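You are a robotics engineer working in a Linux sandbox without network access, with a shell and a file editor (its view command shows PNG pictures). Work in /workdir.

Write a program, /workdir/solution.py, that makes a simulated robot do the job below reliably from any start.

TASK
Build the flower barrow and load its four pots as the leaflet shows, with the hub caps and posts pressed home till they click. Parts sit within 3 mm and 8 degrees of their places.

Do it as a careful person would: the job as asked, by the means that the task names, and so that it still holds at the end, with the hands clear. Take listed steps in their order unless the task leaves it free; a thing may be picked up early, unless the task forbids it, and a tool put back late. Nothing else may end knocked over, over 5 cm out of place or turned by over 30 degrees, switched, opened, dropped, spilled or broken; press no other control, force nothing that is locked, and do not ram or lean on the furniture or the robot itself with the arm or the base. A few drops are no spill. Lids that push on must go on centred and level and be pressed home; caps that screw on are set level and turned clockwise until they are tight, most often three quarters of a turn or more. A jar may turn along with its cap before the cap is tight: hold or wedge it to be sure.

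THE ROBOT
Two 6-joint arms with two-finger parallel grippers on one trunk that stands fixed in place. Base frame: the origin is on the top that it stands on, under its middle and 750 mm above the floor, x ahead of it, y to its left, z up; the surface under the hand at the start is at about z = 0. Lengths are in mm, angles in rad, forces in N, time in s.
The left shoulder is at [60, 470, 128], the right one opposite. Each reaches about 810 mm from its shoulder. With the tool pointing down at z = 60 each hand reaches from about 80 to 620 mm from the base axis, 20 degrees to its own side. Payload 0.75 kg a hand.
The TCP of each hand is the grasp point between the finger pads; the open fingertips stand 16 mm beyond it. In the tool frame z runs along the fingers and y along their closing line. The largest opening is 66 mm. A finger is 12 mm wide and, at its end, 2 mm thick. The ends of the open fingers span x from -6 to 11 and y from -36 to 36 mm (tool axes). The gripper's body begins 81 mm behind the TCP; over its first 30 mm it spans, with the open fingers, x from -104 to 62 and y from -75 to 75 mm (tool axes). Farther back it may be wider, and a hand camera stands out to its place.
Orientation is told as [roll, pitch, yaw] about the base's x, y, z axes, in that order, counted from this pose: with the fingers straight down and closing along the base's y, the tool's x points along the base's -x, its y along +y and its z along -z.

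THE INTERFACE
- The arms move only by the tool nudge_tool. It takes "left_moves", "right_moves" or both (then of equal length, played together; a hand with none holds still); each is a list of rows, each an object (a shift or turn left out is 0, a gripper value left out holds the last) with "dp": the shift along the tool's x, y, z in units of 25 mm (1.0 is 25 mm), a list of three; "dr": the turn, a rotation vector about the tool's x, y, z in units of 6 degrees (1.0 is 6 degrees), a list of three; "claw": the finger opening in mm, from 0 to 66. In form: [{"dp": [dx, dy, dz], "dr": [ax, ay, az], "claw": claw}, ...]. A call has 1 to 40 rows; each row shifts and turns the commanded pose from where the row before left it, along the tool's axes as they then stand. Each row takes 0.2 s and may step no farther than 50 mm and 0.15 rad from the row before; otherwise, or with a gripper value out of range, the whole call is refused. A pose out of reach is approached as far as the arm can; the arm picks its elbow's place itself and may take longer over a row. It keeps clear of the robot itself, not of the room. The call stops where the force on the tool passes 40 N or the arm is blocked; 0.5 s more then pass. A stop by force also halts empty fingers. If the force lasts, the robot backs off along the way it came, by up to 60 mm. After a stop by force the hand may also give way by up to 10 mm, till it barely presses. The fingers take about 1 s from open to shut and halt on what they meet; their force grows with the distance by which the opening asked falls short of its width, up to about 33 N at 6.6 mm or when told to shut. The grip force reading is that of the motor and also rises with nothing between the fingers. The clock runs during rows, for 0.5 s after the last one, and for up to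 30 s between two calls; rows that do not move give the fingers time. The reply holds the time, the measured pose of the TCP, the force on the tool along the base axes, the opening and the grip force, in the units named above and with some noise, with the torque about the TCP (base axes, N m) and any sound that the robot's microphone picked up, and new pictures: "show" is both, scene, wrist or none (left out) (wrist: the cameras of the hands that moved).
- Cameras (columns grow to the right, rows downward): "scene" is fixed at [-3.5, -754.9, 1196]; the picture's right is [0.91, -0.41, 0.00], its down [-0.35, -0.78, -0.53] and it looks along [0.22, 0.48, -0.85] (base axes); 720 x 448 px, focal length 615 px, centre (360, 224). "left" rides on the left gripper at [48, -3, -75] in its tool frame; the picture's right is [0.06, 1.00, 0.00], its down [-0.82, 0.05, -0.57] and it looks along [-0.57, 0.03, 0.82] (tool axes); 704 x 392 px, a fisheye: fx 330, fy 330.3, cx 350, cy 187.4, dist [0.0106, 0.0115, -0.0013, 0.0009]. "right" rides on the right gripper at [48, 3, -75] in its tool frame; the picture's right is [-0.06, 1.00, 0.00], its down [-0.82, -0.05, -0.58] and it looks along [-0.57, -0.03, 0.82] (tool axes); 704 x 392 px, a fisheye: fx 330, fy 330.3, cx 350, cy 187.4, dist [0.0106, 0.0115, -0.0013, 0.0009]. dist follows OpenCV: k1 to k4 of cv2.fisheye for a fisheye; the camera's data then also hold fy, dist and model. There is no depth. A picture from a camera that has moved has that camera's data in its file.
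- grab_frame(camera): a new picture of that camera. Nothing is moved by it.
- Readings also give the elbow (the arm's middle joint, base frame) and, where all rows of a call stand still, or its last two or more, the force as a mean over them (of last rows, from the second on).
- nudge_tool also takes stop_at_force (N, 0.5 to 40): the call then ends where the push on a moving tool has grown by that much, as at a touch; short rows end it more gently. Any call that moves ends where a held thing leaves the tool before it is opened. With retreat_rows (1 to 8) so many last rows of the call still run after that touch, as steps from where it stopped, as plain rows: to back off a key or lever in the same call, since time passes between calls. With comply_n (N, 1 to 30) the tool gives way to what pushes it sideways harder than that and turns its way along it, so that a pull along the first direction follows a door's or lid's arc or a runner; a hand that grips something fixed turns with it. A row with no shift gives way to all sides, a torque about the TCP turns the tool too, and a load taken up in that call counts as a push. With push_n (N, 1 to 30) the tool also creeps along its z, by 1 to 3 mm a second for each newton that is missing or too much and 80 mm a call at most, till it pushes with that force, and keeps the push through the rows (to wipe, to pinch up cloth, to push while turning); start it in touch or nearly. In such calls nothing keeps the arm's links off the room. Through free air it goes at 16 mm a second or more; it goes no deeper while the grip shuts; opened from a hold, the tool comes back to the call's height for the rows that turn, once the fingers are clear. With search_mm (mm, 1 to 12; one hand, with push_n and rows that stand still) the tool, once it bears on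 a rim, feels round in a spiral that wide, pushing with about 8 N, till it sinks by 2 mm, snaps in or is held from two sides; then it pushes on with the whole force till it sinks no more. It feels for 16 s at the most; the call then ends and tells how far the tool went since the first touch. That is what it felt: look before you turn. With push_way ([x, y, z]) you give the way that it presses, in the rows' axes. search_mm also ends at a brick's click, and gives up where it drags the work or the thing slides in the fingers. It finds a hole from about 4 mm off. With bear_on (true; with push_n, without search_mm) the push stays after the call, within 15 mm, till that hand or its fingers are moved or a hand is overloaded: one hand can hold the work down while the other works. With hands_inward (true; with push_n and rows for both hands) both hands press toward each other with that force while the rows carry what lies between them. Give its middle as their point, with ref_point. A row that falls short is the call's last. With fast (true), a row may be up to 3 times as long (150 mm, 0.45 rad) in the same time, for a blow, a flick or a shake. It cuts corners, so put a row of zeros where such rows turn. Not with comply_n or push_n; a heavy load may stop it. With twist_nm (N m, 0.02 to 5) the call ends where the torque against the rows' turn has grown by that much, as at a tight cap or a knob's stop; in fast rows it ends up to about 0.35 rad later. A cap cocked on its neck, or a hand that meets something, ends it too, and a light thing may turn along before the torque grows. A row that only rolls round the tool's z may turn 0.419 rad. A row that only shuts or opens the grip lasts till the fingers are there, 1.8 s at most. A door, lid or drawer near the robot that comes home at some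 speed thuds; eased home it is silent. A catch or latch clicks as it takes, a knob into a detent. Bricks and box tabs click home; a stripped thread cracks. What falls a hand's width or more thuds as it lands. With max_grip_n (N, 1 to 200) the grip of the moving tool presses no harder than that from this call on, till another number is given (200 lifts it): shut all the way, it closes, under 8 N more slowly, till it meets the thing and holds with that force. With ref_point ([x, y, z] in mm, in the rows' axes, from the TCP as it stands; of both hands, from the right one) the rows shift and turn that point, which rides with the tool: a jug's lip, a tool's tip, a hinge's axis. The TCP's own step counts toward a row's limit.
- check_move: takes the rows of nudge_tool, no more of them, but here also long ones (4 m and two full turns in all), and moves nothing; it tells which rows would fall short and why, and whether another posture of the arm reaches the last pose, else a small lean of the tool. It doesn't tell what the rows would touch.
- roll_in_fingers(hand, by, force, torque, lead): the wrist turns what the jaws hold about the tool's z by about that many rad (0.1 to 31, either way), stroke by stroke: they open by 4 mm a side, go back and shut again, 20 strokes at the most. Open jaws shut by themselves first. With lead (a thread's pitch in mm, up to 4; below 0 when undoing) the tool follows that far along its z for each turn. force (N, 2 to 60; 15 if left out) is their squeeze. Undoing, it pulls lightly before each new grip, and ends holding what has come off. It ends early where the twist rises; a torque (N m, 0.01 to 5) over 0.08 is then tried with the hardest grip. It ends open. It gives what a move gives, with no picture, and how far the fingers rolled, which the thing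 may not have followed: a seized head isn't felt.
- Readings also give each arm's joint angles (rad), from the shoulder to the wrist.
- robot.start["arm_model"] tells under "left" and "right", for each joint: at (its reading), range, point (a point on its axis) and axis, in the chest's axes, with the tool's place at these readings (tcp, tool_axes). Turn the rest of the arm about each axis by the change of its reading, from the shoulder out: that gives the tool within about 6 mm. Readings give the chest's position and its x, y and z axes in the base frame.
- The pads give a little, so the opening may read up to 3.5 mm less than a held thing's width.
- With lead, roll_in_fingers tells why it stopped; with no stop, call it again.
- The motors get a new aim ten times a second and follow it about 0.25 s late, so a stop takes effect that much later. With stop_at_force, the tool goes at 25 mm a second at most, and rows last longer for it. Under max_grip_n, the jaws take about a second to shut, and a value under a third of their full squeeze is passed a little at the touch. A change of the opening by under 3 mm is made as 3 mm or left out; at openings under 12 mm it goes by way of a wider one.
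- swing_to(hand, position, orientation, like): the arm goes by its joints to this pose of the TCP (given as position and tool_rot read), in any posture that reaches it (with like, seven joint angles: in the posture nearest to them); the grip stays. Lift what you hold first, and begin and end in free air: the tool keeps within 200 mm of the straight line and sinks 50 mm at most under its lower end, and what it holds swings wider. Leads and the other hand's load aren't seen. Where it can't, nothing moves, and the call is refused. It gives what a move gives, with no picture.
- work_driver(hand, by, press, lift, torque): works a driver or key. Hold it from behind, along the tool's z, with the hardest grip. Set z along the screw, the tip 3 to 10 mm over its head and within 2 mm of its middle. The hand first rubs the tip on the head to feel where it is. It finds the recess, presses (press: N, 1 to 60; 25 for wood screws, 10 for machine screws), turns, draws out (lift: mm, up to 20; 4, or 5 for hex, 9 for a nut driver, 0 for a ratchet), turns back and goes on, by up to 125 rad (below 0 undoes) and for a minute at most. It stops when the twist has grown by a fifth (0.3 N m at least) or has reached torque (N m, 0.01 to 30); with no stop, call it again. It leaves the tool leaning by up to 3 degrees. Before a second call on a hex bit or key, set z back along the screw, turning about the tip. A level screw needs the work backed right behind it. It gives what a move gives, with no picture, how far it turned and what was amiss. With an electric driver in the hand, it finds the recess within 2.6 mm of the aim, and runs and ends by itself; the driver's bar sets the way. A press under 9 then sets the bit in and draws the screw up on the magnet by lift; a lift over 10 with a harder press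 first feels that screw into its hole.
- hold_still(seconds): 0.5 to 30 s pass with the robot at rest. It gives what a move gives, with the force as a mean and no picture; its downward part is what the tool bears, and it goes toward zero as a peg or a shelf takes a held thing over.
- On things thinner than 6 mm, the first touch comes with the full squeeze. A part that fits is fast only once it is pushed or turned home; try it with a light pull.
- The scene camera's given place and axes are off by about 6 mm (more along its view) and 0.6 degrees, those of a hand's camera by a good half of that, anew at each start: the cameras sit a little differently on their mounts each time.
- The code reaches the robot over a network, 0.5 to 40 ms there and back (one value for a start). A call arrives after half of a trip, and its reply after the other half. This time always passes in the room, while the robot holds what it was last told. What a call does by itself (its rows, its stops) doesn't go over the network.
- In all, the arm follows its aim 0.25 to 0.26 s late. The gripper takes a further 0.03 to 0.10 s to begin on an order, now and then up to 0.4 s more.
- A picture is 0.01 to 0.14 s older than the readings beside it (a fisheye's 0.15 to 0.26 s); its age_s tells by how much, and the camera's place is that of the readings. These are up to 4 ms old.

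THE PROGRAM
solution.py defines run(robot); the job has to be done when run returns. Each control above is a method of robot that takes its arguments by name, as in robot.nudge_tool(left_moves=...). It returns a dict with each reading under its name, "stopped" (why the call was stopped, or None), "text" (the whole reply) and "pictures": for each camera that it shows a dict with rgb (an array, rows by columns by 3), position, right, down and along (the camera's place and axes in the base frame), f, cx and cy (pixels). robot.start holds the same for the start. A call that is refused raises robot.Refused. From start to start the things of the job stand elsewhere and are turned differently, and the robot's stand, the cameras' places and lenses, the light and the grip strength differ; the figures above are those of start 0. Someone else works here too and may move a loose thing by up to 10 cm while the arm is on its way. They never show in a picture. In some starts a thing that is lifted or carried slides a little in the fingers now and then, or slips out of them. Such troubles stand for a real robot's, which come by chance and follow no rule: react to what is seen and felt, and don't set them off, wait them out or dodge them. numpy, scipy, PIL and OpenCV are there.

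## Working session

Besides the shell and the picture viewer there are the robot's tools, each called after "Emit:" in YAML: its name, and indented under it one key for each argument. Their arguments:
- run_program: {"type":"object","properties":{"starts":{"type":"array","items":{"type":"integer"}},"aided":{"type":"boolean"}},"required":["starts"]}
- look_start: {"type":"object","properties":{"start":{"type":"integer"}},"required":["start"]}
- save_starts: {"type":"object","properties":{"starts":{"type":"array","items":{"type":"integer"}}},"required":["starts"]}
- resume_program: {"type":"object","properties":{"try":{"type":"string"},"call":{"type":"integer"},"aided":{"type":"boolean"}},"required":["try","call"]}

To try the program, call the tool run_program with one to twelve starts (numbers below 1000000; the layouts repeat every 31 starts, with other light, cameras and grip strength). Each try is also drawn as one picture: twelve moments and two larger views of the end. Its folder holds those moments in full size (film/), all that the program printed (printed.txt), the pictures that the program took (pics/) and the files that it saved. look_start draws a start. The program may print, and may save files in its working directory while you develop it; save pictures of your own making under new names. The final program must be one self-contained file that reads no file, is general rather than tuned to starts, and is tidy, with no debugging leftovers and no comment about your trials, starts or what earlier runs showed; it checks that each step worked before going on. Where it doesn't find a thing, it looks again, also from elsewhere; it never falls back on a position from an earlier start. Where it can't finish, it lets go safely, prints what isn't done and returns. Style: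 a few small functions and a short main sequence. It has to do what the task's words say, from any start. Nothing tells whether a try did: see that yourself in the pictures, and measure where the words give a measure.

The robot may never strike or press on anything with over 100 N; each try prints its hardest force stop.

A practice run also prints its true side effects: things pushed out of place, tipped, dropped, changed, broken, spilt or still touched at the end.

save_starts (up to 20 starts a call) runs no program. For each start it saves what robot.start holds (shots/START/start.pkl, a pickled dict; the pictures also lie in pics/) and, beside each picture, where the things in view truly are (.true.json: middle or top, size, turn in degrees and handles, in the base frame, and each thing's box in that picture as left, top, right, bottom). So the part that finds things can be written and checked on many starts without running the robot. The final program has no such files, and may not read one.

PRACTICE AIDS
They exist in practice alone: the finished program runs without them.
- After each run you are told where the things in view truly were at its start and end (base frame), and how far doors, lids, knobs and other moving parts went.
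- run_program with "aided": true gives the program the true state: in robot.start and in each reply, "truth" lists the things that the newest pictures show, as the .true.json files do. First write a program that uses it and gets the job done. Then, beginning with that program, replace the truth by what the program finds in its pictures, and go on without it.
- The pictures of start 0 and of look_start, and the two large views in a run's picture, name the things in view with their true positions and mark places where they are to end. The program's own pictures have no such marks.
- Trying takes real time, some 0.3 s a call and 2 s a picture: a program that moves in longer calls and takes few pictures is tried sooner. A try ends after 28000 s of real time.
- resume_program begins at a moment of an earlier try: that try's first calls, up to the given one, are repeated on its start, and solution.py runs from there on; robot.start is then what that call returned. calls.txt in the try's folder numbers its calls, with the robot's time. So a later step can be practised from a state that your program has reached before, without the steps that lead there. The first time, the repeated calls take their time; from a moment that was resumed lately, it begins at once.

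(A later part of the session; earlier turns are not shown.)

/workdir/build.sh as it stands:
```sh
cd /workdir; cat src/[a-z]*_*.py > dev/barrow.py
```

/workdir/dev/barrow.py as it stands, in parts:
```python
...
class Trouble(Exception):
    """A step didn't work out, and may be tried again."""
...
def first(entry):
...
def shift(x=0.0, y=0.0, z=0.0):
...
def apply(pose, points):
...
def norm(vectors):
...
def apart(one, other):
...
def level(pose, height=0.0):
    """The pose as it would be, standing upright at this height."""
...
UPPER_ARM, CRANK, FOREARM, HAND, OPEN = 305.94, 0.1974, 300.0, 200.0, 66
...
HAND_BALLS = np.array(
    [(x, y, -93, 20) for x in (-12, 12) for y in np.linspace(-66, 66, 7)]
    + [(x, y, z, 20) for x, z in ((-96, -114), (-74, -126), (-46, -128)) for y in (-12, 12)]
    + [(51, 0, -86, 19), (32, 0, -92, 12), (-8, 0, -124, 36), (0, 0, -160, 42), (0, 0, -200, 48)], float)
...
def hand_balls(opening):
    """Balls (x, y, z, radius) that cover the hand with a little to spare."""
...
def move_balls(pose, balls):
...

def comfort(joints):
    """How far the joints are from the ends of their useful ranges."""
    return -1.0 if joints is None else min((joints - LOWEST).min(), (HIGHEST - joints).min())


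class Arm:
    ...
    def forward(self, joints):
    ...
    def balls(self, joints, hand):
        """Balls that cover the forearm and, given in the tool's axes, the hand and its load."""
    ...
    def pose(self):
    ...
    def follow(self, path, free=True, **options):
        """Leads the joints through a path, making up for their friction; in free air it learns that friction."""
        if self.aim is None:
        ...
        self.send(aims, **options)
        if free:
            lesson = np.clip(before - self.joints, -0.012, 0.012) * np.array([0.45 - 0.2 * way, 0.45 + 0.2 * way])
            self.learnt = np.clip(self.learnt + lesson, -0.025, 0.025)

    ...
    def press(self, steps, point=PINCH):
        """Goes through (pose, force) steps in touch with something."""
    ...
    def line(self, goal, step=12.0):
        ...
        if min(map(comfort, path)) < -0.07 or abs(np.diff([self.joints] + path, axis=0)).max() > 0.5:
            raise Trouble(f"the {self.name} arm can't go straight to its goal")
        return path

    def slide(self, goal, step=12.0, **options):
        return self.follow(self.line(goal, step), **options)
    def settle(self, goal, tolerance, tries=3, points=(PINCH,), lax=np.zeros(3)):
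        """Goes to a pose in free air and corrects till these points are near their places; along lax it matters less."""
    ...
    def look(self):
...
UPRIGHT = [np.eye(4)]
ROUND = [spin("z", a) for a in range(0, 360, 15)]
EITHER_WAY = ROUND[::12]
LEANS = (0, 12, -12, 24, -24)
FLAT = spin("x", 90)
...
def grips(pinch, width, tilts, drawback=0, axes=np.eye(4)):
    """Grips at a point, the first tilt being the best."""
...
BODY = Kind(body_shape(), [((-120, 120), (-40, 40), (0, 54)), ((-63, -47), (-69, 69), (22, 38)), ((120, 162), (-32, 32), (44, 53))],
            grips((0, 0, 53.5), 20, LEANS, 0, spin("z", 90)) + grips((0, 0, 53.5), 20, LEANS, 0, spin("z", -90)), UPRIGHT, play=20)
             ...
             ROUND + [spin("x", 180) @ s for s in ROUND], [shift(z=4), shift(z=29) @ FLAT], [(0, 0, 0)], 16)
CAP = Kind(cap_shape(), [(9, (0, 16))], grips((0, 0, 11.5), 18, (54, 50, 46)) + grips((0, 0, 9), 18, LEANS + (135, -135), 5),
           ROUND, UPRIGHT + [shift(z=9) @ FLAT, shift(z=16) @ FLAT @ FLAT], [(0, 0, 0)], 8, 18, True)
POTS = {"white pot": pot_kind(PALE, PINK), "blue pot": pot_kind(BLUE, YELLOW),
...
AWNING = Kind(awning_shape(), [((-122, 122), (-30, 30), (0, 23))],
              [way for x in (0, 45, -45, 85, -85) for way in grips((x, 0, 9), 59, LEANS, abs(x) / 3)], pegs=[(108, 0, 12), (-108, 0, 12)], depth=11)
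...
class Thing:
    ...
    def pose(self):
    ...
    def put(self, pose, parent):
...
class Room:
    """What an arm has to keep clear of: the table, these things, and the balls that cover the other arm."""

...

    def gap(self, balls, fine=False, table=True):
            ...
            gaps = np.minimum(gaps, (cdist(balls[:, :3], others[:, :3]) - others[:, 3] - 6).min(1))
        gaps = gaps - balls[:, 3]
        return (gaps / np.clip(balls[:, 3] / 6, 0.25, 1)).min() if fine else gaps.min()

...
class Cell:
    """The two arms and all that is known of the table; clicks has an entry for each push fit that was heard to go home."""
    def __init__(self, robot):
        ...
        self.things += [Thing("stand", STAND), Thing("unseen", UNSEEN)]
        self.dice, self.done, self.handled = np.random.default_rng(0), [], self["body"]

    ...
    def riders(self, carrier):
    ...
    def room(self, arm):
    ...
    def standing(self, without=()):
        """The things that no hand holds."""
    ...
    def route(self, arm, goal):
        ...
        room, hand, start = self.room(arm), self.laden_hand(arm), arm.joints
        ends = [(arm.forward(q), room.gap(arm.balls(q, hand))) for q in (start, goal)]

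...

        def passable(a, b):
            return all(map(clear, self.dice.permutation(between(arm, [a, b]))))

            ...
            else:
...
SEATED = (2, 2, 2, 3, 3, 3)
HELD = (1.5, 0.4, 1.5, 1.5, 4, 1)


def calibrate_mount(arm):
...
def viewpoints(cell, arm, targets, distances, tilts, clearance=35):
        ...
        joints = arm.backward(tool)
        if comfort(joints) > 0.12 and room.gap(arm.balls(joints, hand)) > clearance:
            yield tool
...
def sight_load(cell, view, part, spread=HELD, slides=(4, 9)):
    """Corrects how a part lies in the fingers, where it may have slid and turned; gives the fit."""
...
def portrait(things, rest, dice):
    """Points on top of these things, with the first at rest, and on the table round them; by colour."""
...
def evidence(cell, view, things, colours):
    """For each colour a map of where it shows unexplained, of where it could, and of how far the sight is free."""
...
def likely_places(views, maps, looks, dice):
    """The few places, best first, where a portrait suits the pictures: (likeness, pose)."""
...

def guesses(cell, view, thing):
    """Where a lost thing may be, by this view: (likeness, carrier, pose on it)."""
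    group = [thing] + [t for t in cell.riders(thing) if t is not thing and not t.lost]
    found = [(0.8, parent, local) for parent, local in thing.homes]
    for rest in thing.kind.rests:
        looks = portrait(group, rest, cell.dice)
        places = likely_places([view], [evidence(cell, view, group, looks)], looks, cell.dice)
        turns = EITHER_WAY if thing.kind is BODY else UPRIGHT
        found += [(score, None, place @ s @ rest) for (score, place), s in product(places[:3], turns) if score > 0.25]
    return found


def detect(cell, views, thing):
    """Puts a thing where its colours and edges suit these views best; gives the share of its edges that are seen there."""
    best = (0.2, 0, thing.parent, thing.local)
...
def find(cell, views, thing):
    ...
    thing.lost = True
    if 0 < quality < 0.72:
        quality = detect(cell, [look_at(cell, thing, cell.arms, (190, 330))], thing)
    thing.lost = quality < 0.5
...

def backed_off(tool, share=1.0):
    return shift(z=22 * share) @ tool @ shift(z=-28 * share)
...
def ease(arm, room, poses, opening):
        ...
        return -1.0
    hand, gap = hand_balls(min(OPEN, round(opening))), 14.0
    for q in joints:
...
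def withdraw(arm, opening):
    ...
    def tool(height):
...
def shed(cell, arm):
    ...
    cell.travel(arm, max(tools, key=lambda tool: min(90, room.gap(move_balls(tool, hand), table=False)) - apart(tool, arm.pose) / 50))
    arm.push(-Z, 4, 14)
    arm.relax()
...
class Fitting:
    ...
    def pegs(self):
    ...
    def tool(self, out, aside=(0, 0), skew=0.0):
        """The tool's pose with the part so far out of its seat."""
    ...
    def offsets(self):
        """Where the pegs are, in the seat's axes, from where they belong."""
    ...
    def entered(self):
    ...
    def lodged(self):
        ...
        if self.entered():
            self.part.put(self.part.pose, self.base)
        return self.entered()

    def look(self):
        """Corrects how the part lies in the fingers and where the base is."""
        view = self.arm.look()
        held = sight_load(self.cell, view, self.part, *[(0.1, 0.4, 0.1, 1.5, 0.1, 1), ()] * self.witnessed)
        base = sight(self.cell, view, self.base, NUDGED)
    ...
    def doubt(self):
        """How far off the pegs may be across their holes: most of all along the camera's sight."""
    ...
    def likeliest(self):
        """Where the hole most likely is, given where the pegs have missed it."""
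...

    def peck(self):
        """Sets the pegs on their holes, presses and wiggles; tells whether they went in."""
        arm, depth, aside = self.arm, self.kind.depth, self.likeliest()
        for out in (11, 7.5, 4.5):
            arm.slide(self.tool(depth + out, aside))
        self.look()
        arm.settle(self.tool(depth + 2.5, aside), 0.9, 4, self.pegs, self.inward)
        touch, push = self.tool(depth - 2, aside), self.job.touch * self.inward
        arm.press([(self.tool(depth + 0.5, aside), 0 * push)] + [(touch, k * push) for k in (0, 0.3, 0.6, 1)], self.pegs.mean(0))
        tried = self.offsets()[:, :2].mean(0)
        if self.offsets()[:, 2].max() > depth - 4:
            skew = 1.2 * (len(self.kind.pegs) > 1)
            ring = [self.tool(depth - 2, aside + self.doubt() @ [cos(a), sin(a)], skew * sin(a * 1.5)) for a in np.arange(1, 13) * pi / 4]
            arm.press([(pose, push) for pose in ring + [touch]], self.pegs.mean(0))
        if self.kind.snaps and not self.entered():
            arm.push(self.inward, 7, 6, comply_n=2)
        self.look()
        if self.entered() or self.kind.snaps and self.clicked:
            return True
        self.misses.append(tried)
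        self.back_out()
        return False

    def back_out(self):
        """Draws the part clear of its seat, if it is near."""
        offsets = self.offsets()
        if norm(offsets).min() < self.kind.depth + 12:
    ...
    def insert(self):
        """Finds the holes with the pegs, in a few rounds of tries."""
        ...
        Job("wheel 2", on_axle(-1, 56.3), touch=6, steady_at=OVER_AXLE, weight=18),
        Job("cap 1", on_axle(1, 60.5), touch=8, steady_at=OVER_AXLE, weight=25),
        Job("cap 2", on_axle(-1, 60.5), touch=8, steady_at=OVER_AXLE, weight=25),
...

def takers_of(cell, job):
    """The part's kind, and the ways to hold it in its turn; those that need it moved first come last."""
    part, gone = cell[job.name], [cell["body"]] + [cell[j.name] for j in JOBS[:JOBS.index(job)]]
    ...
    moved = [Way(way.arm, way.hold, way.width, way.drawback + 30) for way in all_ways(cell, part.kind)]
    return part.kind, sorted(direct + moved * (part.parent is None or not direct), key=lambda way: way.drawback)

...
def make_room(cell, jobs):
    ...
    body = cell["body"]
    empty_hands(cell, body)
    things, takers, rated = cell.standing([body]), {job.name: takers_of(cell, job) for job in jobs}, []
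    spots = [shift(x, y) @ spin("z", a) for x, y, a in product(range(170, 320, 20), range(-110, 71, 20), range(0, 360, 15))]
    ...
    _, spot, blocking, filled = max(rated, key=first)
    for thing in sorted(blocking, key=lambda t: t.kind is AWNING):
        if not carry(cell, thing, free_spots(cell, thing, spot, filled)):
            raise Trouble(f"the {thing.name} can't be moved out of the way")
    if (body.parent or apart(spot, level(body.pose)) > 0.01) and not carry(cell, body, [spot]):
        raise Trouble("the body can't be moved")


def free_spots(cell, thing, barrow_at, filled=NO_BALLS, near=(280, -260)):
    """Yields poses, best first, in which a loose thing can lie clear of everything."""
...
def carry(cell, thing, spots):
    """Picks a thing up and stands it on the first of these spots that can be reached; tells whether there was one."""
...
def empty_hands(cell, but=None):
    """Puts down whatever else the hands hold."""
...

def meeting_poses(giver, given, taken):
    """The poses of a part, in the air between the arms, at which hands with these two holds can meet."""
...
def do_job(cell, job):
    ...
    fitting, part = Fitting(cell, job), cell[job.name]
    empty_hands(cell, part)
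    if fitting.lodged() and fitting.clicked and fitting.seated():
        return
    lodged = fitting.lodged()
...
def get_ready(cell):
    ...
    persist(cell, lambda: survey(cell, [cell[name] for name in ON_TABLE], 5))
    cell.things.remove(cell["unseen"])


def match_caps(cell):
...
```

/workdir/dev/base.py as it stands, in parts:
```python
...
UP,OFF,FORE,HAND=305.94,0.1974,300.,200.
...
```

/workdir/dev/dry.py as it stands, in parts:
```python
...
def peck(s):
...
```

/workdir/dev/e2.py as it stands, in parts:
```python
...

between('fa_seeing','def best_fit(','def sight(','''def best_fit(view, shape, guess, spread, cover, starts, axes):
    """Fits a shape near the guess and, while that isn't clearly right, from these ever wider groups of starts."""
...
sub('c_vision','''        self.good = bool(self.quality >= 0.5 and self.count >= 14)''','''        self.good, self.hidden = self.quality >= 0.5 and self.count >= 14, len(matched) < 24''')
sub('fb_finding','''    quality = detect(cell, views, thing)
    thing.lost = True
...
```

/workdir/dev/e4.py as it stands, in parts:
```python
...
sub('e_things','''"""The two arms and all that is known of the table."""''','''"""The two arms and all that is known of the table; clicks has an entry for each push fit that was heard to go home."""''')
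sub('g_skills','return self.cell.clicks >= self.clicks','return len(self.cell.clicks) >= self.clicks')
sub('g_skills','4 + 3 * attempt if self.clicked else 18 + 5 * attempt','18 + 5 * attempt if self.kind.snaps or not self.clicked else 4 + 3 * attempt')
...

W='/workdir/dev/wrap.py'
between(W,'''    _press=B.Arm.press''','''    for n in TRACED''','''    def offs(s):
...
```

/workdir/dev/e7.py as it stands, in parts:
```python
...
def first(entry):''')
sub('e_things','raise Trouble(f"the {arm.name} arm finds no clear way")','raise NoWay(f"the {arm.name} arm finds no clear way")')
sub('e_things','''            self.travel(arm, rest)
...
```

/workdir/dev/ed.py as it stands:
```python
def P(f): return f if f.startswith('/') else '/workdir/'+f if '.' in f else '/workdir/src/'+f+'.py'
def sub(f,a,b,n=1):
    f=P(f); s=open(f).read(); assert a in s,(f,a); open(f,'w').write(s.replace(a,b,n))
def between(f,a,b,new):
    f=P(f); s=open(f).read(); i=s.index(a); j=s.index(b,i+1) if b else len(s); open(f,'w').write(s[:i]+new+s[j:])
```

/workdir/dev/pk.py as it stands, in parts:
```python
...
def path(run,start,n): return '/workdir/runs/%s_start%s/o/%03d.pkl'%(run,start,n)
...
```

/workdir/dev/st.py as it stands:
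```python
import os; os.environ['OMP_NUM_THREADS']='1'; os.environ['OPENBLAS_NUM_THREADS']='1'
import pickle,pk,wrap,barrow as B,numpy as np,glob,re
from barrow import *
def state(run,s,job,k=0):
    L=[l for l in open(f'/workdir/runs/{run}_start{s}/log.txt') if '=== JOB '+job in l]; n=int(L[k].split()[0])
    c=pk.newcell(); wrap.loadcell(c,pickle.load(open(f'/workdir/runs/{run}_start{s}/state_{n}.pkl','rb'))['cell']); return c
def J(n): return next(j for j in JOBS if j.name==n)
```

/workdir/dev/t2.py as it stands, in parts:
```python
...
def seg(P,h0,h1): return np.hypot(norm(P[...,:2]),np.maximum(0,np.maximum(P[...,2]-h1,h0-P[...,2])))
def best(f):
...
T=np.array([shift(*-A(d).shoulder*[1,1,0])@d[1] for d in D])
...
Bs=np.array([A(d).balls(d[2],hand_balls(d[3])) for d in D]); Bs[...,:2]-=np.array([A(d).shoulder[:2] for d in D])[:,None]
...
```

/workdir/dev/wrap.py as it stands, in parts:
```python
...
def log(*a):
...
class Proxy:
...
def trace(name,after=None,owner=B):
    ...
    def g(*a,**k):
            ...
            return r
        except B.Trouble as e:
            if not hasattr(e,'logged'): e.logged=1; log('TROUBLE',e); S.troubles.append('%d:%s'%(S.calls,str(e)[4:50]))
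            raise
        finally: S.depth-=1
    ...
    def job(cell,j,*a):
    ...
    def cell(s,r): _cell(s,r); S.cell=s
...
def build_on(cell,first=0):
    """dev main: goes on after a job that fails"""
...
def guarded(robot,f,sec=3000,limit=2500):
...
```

```bash
cd /workdir/dev; python - <<'E'
from ed import *
sub('g_skills','''        held = sight_load(self.cell, view, self.part, *[(0.1, 0.4, 0.1, 1.5, 0.1, 1), ()] * self.witnessed)''',
'''        held = sight_load(self.cell, view, self.part, *(WITNESSED, ()) if self.witnessed else ())''')
sub('fa_seeing','''HELD = (1.5, 0.4, 1.5, 1.5, 4, 1)
''','''HELD = (1.5, 0.4, 1.5, 1.5, 4, 1)
WITNESSED = (0.1, 0.4, 0.1, 1.5, 0.1, 1)
''')
# caps
sub('e_things','''grips((0, 0, 9), 18, LEANS + (135, -135), 5),
           ROUND, UPRIGHT + [shift(z=9) @ FLAT, shift(z=16) @ FLAT @ FLAT], [(0, 0, 0)], 8, 18, True)''',
'''grips((0, 0, 9), 18, LEANS + (35, -35), 5),
           ROUND, UPRIGHT + [shift(z=9) @ FLAT], [(0, 0, 0)], 8, 18, True)''')
between('fb_finding','def guesses','def detect','''def guesses(cell, view, thing):
    """Where a lost thing may be, by this view: (likeness, carrier, pose on it). At first all things stand upright."""
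    group = [thing] + [t for t in cell.riders(thing) if t is not thing and not t.lost]
    found = [(0.8, parent, local) for parent, local in thing.homes]
    for rest in thing.kind.rests[:None if cell.ready else 1]:
        looks = portrait(group, rest, cell.dice)
        turns, odds = EITHER_WAY if thing.kind is BODY else UPRIGHT, 1 if rest is thing.kind.rests[0] else 0.8
        for score, place in likely_places([view], [evidence(cell, view, group, looks)], looks, cell.dice)[:3]:
            if score > 0.25 and all(apart(place @ rest, parent.pose @ local) > 15 for parent, local in thing.homes):
                found += [(score * odds, None, place @ s @ rest) for s in turns]
    return found


''')
sub('fb_finding','''    if 0 < quality < 0.72:
''','''    if quality and (quality < 0.72 or thing.parent is None and thing.pose[2, 2] < 0.9):
''')
sub('e_things','self.dice, self.done, self.handled = np.random.default_rng(0), [], self["body"]','self.dice, self.ready, self.done, self.handled = np.random.default_rng(0), False, [], self["body"]')
sub('i_main','''    cell.things.remove(cell["unseen"])
''','''    cell.things.remove(cell["unseen"])
    cell.ready = True
''')
sub('i_main','''    empty_hands(cell, part)
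''','''    empty_hands(cell, part)
    cell.handled = part
''')
# foot
sub('e_things','''        gaps = gaps - balls[:, 3]
''','''        to_foot = norm(np.c_[balls[:, 0] - 60, abs(balls[:, 1]) - 470, np.maximum(balls[:, 2] - 40, 0)]) - 124
        gaps = np.where(balls[:, 3] > 3, np.minimum(gaps, to_foot), gaps) - balls[:, 3]
''')
sub('e_things','''"""What an arm has to keep clear of: the table, these things, and the balls that cover the other arm."""''','''"""What an arm has to keep clear of: the table, the robot's feet, these things, and the balls that cover the other arm."""''')
# free moves
sub('d_arm','''        if free:
            lesson''','''        if free and apart(self.pose, self.forward(before)) > 30:
            raise Trouble(f"the {self.name} arm has met something")
        if free:
            lesson''')
sub('d_arm','''            raise Trouble(f"the {self.name} arm can't go straight to its goal")
''','''            raise Trouble(f"the {self.name} arm can't go straight to its goal")
        if (move_balls(goal, HAND_BALLS) @ [0, 0, 1, -1]).min() < -3:
            raise Trouble(f"the {self.name} hand would meet the table")
''')
sub('g_skills','arm.push(-Z, 4, 14)','arm.push(-Z, 4, 28)')
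# peck
between('g_skills','    def peck(self)','    def back_out','''    def peck(self):
        """Sets the pegs on their holes, presses and wiggles; tells whether they went in."""
        arm, depth, level_way = self.arm, self.kind.depth, Z @ self.place[:3, :2]
        aside, push = self.likeliest(), self.job.touch * self.inward
        for out in (11, 7.5, 4.5):
            arm.slide(self.tool(depth + out, aside))
        self.look()
        arm.settle(self.tool(depth + 2.5, aside), 0.9, 4, self.pegs, self.inward)
        aside = aside - RISE * level_way
        touch, skew = self.tool(depth - 2, aside), 1.2 * (len(self.kind.pegs) > 1)
        arm.press([(self.tool(depth + 0.5, aside), 0 * push)] + [(touch, k * push) for k in (0, 0.3, 0.6, 1)], self.pegs.mean(0))
        tried = self.offsets()[:, :2].mean(0)
        ring = [self.tool(depth - 2, aside + self.doubt() @ [cos(a), sin(a)], skew * sin(a * 1.5)) for a in np.arange(1, 12) * pi / 4]
        for poses in ring[:6], ring[6:] + [touch]:
            if not self.entered():
                arm.press([(pose, push) for pose in poses], self.pegs.mean(0))
        if self.kind.snaps:
            arm.push(self.inward, 7, 6, comply_n=2)
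        self.look()
        if self.entered() or self.kind.snaps and self.clicked:
            return True
        self.misses.append(tried)
        self.back_out()
        return False

''')
sub('g_skills','''def backed_off(tool''','''RISE = 1.2  # how far a hand rides up when it presses sideways


def backed_off(tool''')
sub('g_skills','level_way','up',5)
sub('h_plans','touch=8, steady_at','touch=6.5, steady_at',2)
sub('g_skills','''        self.part.put(self.part.pose, self.base)
        withdraw(arm, arm.width + 7)''','''        self.part.put(self.place if self.kind.snaps and self.clicked else self.part.pose, self.base)
        withdraw(arm, arm.width + 7)''')
# make_room
sub('h_plans','''def takers_of(cell, job):
    """The part's kind, and the ways to hold it in its turn; those that need it moved first come last."""''','''def takers_of(cell, job, due):
    """The part's kind, and the ways to hold it in its turn; unless it is due, also those that need it moved first."""''')
sub('h_plans','moved * (part.parent is None or not direct)','moved * (part.parent is None and not due or not direct)')
sub('h_plans','''    empty_hands(cell, body)
    things, takers, rated = cell.standing([body]), {job.name: takers_of(cell, job) for job in jobs}, []''','''    things, takers, rated = cell.standing([body]), {job.name: takers_of(cell, job, job is jobs[0]) for job in jobs}, []''')
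between('h_plans','    for thing in sorted(blocking, key','def free_spots','''    for thing in sorted(blocking, key=lambda t: t.kind is AWNING):
        move(cell, thing, lambda: free_spots(cell, thing, spot, filled))
    if body.parent or apart(spot, level(body.pose)) > 0.01:
        move(cell, body, lambda: [spot])


''')
sub('h_plans','''def meeting_poses''','''def move(cell, thing, spots):
    """Carries a thing to one of the spots that a function gives, after emptying the hands if need be."""
    if not carry(cell, thing, spots()):
        empty_hands(cell, thing)
        if not carry(cell, thing, spots()):
            raise Trouble(f"the {thing.name} can't be moved")


def meeting_poses''')
E
sh ../build.sh; (timeout 560 python dry.py 0 1 2 3 4 5 6 7 8 9 10 11 12 13 14 15 > /tmp/d1.txt 2>&1 &  timeout 560 python dry.py 16 17 18 19 20 21 22 23 24 25 26 27 28 29 30 > /tmp/d2.txt 2>&1; wait); cut -c1-230 /tmp/d1.txt /tmp/d2.txt
```

```text
0 9/12s OK L:body ->(230,-10,-30) [-50,0/0] [dy 114] [0,0/38] [dy 46] R:cap1 ->(270,135,0) L:cap1 [-50,0/0] [dy 171] [-50,0/0] [dy 170] [dy 143] L:sign
1 8/11s OK L:body ->(230,-10,-30) [0,0/38] [dy 144] [0,0/38] [dy 46] L:cap1 [-50,0/0] [dy 171] [-50,0/0] [dy 170] [dy 143] L:sign
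2 9/14s FAIL there is no way to fit the cap 1 @do_job R:yellowpot ->(120,-215,0) R:body ->(230,10,165) R:wheel1 [0,0/38] [dy 103] [0,0/38] [dy 105] L:body ->(230,-10,180)
3 9/12s OK R:bluepot ->(320,-340,0) L:body ->(190,10,0) [0,0/38] [dy 150] [0,0/38] [dy -56] L:cap1 ->(195,160,0) L:cap1 [-50,0/0] [dy 198] [-50,0/0] [dy 198] [dy 81] L:sign
4 7/10s OK R:body ->(230,-10,0) [0,0/38] [dy 150] R:wheel2 [0,0/38] [dy 150] L:cap1 [-50,0/0] [dy 201] [-50,0/0] [dy 198] [dy 79] L:sign
5 8/11s OK R:bluepot ->(420,-290,0) R:cap1 ->(195,-340,0) R:body ->(190,-50,-30) [0,0/38] [dy 144] R:wheel2 [0,0/38] [dy 57] R:cap1 ->(170,160,0) L:cap1 [-50,0/0] [dy 171] [-50,0/0] [dy 159] [dy 143] R:sign
6 8/11s OK R:cap1 ->(245,-190,0) R:body ->(230,-10,-30) [0,0/38] [dy 144] [0,0/38] [dy 46] L:cap1 [-50,0/0] [dy 209] [-50,0/0] [dy 170] [dy 143] L:sign
7 8/11s OK R:body ->(210,-10,150) R:wheel1 [0,0/38] [dy 144] R:wheel2 [0,0/38] [dy 46] [-50,0/20] [dy 192] L:cap2 [-50,0/0] [dy 201] [dy -51] L:sign
8 10/12s OK R:cap2 ->(195,-215,0) R:body ->(230,-10,-165) R:wheel1 [0,0/38] [dy 107] [0,0/38] [dy 103] [-50,0/0] [dy 192] L:cap2 [-50,0/0] [dy 208] [dy 101] L:sign
9 25/28s OK L:body ->(210,-10,-14) [0,0/38] [dy 182] [0,0/38] [dy -4] R:cap1 ->(120,160,0) L:cap1 [-50,0/0] [dy 183] [-50,0/0] [dy 168] [dy 74] L:sign
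10 7/10s OK L:body ->(230,10,0) [0,0/38] [dy 150] R:wheel2 [0,0/38] [dy 150] L:cap1 [-50,0/0] [dy 240] [-50,0/0] [dy 198] [dy 79] L:sign
11 7/10s OK R:body ->(230,10,165) R:wheel1 [0,0/38] [dy 103] [0,0/38] [dy 105] [-50,0/0] [dy 216] L:cap2 [-50,0/0] [dy 215] L:bluepot [dy 71] L:sign
12 8/11s OK R:whitepot ->(220,-215,0) R:bluepot ->(445,-290,0) L:body ->(270,10,180) R:wheel1 [0,0/38] [dy 56] [-50,22/0] [dy 222] [-50,0/20] [dy 247] L:cap2 [-50,22/0] [dy 243] [dy 119] L:sign
13 8/11s OK L:body ->(210,10,-14) [0,0/38] [dy 182] [0,0/38] [dy -4] R:cap1 ->(220,160,0) L:cap1 [-50,0/0] [dy 183] [-50,0/0] [dy 168] [dy 74] L:sign
14 9/11s OK R:yellowpot ->(270,-265,0) L:body ->(210,10,-14) [0,0/38] [dy 182] [0,0/38] [dy -4] L:cap1 [-50,0/0] [dy 183] [-50,0/0] [dy 168] [dy 74] L:sign
15 11/13s OK R:wheel1 [0,0/38] [dy 134] [-50,22/0] [dy 227] [-50,0/38] [dy 277] L:cap2 [-50,22/0] [dy 282] R:rail1 R:rail2 R:post1 [dy 59] R:sign
16 9/11s OK L:body ->(230,-10,-30) [0,0/38] [dy 144] [0,0/38] [dy 46] L:cap1 [-50,0/0] [dy 230] [-50,0/0] [dy 170] [dy 143] L:sign
17 9/12s OK R:purplepot ->(195,-290,0) R:body ->(230,-10,-30) [-50,0/0] [dy 114] [0,0/38] [dy 46] R:cap1 ->(195,185,0) L:cap1 [-50,0/0] [dy 171] [-50,0/0] [dy 170] [dy 143] L:sign
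18 12/14s OK R:bluepot ->(295,-365,0) R:body ->(250,-10,165) R:wheel1 [0,0/38] [dy 103] [0,0/38] [dy 4] [-50,0/20] [dy 281] L:cap2 [-50,0/0] [dy 215] [dy 84] L:sign
19 10/13s OK R:awning ->(120,-165,0) R:wheel1 [0,0/38] [dy 91] [0,0/38] [dy 18] [-50,0/20] [dy 272] R:cap2 ->(120,-65,0) L:cap2 [-50,22/0] [dy 276] [dy 12] L:sign
20 11/14s OK R:awning ->(345,-390,90) L:body ->(230,30,180) [0,0/38] [dy -56] [0,0/38] [dy 150] [-50,0/0] [dy 212] R:cap2 ->(120,160,0) L:cap2 [-50,22/0] [dy 220] L:whitepot [dy 28] L:sign
21 9/12s OK R:body ->(270,-10,180) R:wheel1 [0,0/38] [dy 56] [-50,22/0] [dy 222] [-50,0/20] [dy 269] L:cap2 [-50,0/0] [dy 223] [dy 159] L:sign
22 9/13s OK R:bluepot ->(270,-265,0) R:purplepot ->(170,-240,0) L:body ->(230,10,-150) [0,0/38] [dy 46] [-50,0/20] [dy 184] [-50,0/0] [dy 194] R:cap2 ->(145,135,0) L:cap2 [-50,0/20] [dy 199] [dy 143] L:sign
23 9/11s OK R:bluepot ->(320,-240,0) L:body ->(230,-10,-30) [0,0/38] [dy 144] [0,0/38] [dy 46] L:cap1 [-50,0/0] [dy 146] [-50,0/0] [dy 167] [dy 143] L:sign
24 8/11s OK R:bluepot ->(495,-290,0) R:body ->(230,10,165) R:wheel1 [0,0/38] [dy 103] [0,0/38] [dy 105] [-50,0/0] [dy 216] L:cap2 [-50,0/0] [dy 215] [dy 71] L:sign
25 11/14s OK L:body ->(210,-10,-14) [0,0/38] [dy 182] [0,0/38] [dy -4] R:cap1 ->(120,210,0) L:cap1 [-50,0/0] [dy 183] [-50,0/0] [dy 168] [dy 74] L:sign
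26 7/10s OK R:yellowpot ->(145,-315,0) R:body ->(250,-10,180) R:wheel1 [0,0/38] [dy 56] [0,0/38] [dy 56] [-50,0/20] [dy 247] R:cap2 ->(145,185,0) L:cap2 [-50,0/0] [dy 201] L:bluepot [dy 118] L:sign
27 9/12s OK R:cap2 ->(245,-265,0) L:body ->(230,-10,-30) [0,0/38] [dy 144] [0,0/38] [dy 46] R:cap1 ->(195,185,0) L:cap1 [-50,0/20] [dy 192] [-50,0/0] [dy 170] L:purplepot [dy 143] L:sign
28 7/10s OK L:body ->(230,10,165) R:wheel1 [0,0/38] [dy 103] [0,0/38] [dy 105] [-50,0/0] [dy 216] R:cap2 ->(195,160,0) L:cap2 [-50,0/0] [dy 193] [dy 71] L:sign
29 8/11s OK L:body ->(230,10,-150) [0,0/38] [dy 46] [-50,0/20] [dy 184] [-50,0/0] [dy 170] L:cap2 ->(170,160,0) L:cap2 [-50,0/20] [dy 199] [dy 143] L:sign
30 7/11s OK L:body ->(230,-10,-14) [0,0/38] [dy 182] [0,0/38] [dy -4] R:cap1 ->(145,160,0) L:cap1 [-50,0/0] [dy 183] [-50,0/0] [dy 168] [dy 74] L:sign
```

```bash
cd /workdir/dev; cat >> t2.py <<'E'
print()
k=Bs[0,:,3]>3; f=(seg(Bs[:,k,:3],0,40)-Bs[:,k,3]).min(1)
for lo in range(90,140,5): m=(f>=lo)&(f<lo+5); print(lo,m.sum(),y[m].sum(),end=' | ')
print()
pts=np.array([(0,k*30,z) for z in (-60,-80,-100) for k in(1,-1)]); P=np.einsum('nij,kj->nki',T[:,:3,:3],pts)+T[:,None,:3,3]; f=seg(P,0,40).min(1)
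for lo in range(130,185,5): m=(f>=lo)&(f<lo+5); print(lo,m.sum(),y[m].sum(),end=' | ')
# free fit: up to 3 spheres on the tool against a capsule
from scipy.optimize import minimize
def feat(x):
    S=x[2:].reshape(-1,4); S=np.vstack([S,S*[1,-1,1,1]]); P=np.einsum('nij,kj->nki',T[:,:3,:3],S[:,:3])+T[:,None,:3,3]; P[...,0]-=x[1]
    return (seg(P,0,x[0])-S[:,3]).min(1)
loss=lambda x:np.logaddexp(0,np.where(y,1,-1)*feat(x)/3).mean()
rng=np.random.default_rng(0); bs=[]
for i in range(8):
    x0=np.r_[40,0,np.array([[0,30,-60,160],[0,30,-110,160],[0,10,0,110]]).ravel()]+rng.normal(0,15,14); r=minimize(loss,x0,method='Powell',options=dict(maxfev=6000)); bs.append((r.fun,r.x))
print()
for l,x in sorted(bs,key=first)[:3]: print(round(l,3),x,best(feat(x)))
E
python t2.py | tail -6; grep -A12 "take_hold right cap 2" ../runs/019_start2/log.txt | head -14 | cut -c1-150
```

```text
1:143/9 1:139/10 1:95/30 1:126/30 1:133/30 0:148/30 1:112/30 0:129/30 1:149/30 1:125/30 1:144/10 1:127/10 0:143/30 1:129/30 1:139/30 1:133/30 1:108/30 1:142/30 1:95/30 1:140/30 1:135/10 1:120/30 1:145/30 1:113/30 1:143/30 1:106/30 1:129/30 1:133/10 0:140/30 1:144/10 1:103/30 1:129/30 1:128/30 1:143/30 1:99/30 1:116/30 1:119/30 1:135/10 1:145/30 0:137/30 1:149/30 1:141/10 1:128/30 1:145/30 1:131/30 1:119/30 1:140/10 0:133/10 1:140/10 0:144/30 1:107/30 1:136/30 1:118/30 0:149/10 1:129/10 0:149/10 0:143/10 0:147/10 1:90/30 1:105/30 1:135/9 1:122/30 0:124/30 1:136/30 1:116/30 1:135/30 1:139/10 1:129/30 1:134/30 1:135/30 1:131/10 0:138/10 1:148/30 1:143/10 1:93/30 1:142/30 1:130/10 1:108/30 0:139/10 1:142/30 1:125/30 1:148/10 1:141/30 1:118/30 0:129/10 1:144/30 0:148/30 0:143/10 1:140/10 0:138/10 1:149/30 1:133/10 1:130/30 0:145/30 1:106/30 1:129/30 0:144/10 1:149/30 1:116/30 1:115/10 1:133/9 1:103/30 1:130/30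 1:145/10 1:115/30 1:147/30 1:131/30 1:149/30 1:129/30 0:121/30 1:141/9 1:123/30 1:146/30 1:143/30 1:136/30 1:148/10 1:142/30 1:128/30 1:133/30 1:146/9 1:143/10 
90 47 43 | 95 43 39 | 100 53 49 | 105 69 50 | 110 61 35 | 115 87 38 | 120 70 13 | 125 77 5 | 130 71 4 | 135 57 1 | 
130 23 23 | 135 40 40 | 140 40 40 | 145 64 60 | 150 59 47 | 155 80 39 | 160 59 11 | 165 77 8 | 170 71 2 | 175 54 1 | 180 55 2 | 
0.154 [  30.3   -0.6   -2.5   26.   -75.9  166.9  -48.1   23.5 -188.3  183.3    5.3   41.5  -18.6  134.3] (np.int64(89), np.int64(8), np.int64(57), np.float64(3.2))
0.169 [  38.5   -0.8  -73.9   50.7 -199.8  156.8   -0.9   27.4  -62.9  161.1   38.4   46.7   21.6   86.9] (np.int64(100), np.int64(3), np.int64(88), np.float64(6.1))
0.183 [  32.2   -2.     2.9   34.5  -33.5  146.5  -11.5   14.9 -101.7  181.6    2.8    0.5   -5.7   93.6] (np.int64(111), np.int64(13), np.int64(59), np.float64(3.4))
 287  723.3       take_hold right cap 2 [ 3.8 -6.6 17.6] 18
 288  727.6         move r 8 to [ 110.5 -360.1   76.2] err [ 0.7 -0.3  0.8] rot [ 0.  -0.4 -0.2] F [0.9 1.  1.8] w 65.9 
 289  728.5         LOOK #60 right
 289  728.5         search cap 2 q 0.83 n 50 moved [ 0.5 -0.7  1.   0.1  0.   0.8]  [est-true [-0.9 -0.7  0.6] yaw -25.1 tilt 0.2/0]
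 290  730.1         claw r 36 -> 35.8 F [0.3 0.4 1.5]
 291  732.0         move r 4 to [ 111.2 -357.9   31. ] err [0.3 0.3 0.6] rot [-0.3 -0.2  0.1] F [-0.3 -0.3  0.8] w 35.8 
 292  733.5         move r 2 to [ 109.1 -362.7    9.6] err [-1.1 -0.4  0.3] rot [ 0.1 -0.1 -0.2] F [0.3 0.9 1.3] w 35.8 
 293  735.0         claw r 0 -> 17.0 F [0.2 1.2 4. ]
 294  736.6       move r 4 to [ 107.7 -363.7   23.3] err [ 0.  -0.2 -1.5] rot [0.1 0.4 0. ] F [-1.   0.1 -3.1] w 17.0 
 295  738.3       move r 3 to [ 107.8 -363.8   46.8] err [ 0.1 -0.3 -1.3] rot [0.  0.2 0.1] F [ 0.3 -0.3 -3.8] w 17.0 
 295  738.3       set_down right cap 2 [120. 110.   0.]
 296  744.0         move r 23 to [119.2 111.3  30.7] err [-0.7 -2.1 -8.6] rot [ 0.5 -0.8 -0. ] F [0.8 1.8 2. ] w 17.0 
 297  745.0         LOOK #61 right
```

```bash
cd /workdir/dev; python - <<'E'
from ed import *
sub('e_things','''        to_foot = norm(np.c_[balls[:, 0] - 60, abs(balls[:, 1]) - 470, np.maximum(balls[:, 2] - 40, 0)]) - 124
        gaps = np.where(balls[:, 3] > 3, np.minimum(gaps, to_foot), gaps) - balls[:, 3]
''','''        gaps = gaps - balls[:, 3]
''')
sub('e_things',"the table, the robot's feet, these things","the table, these things")
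sub('d_arm','''def comfort(joints)''','''def foot_gap(tool):
    """How much nearer the robot lets a hand come to its feet."""
    x, y, z = apply(tool, [(0, 27, -72), (0, -27, -72)]).T
    return norm(np.c_[x - 60, abs(y) - 470, np.maximum(z - 35, 0)]).min() - 158


def comfort(joints)''')
sub('g_skills','hand, gap = hand_balls(min(OPEN, round(opening))), 14.0','hand, gap = hand_balls(min(OPEN, round(opening))), min(14.0, *map(foot_gap, poses))')
between('e_things','        ends = [(arm.forward(q)','        def passable','''
        def gap_at(joints):
            pose = arm.forward(joints)
            return pose, min(room.gap(arm.balls(joints, hand)), foot_gap(pose))

        def clear(joints, ends=(gap_at(start), gap_at(goal))):
            pose, gap = gap_at(joints)
            return gap > min(14, *(its_gap - 1.5 + 0.15 * apart(pose, end) for end, its_gap in ends))

''')
sub('fa_seeing','if comfort(joints) > 0.12 and room.gap','if comfort(joints) > 0.12 and foot_gap(tool) > 20 and room.gap')
E
sh ../build.sh; (timeout 560 python dry.py 0 1 2 3 4 5 6 7 8 9 10 11 12 13 14 15 > /tmp/d1.txt 2>&1 &  timeout 560 python dry.py 16 17 18 19 20 21 22 23 24 25 26 27 28 29 30 > /tmp/d2.txt 2>&1; wait); cut -c1-230 /tmp/d1.txt /tmp/d2.txt | grep -v " OK "
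```

```text
(no output)
```

```bash
cd /workdir/dev; python - <<'E'
from ed import *
sub('dev/wrap.py','''        except B.Trouble as e:
            S.failed.append(job.name); log('GIVE UP',job.name)
''','''        except Exception as e:
            S.failed.append(job.name); log('GIVE UP',job.name)
            if not isinstance(e,B.Trouble): log(traceback.format_exc()); print('BUG',repr(e)[:150])
''')
E
python -m pyflakes barrow.py 2>&1 | head; cd ..; cat > solution.py <<'E'
import sys; sys.path.insert(0,'/workdir/dev')
import wrap, barrow as B
def run(robot): wrap.guarded(robot, lambda r: wrap.build_on(B.Cell(r)), 3000, 1400)
E
cp solution.py dev/sol_dev.py; rm -rf src_022; cp -r src src_022
```

```text
python3.13: No module named pyflakes
```

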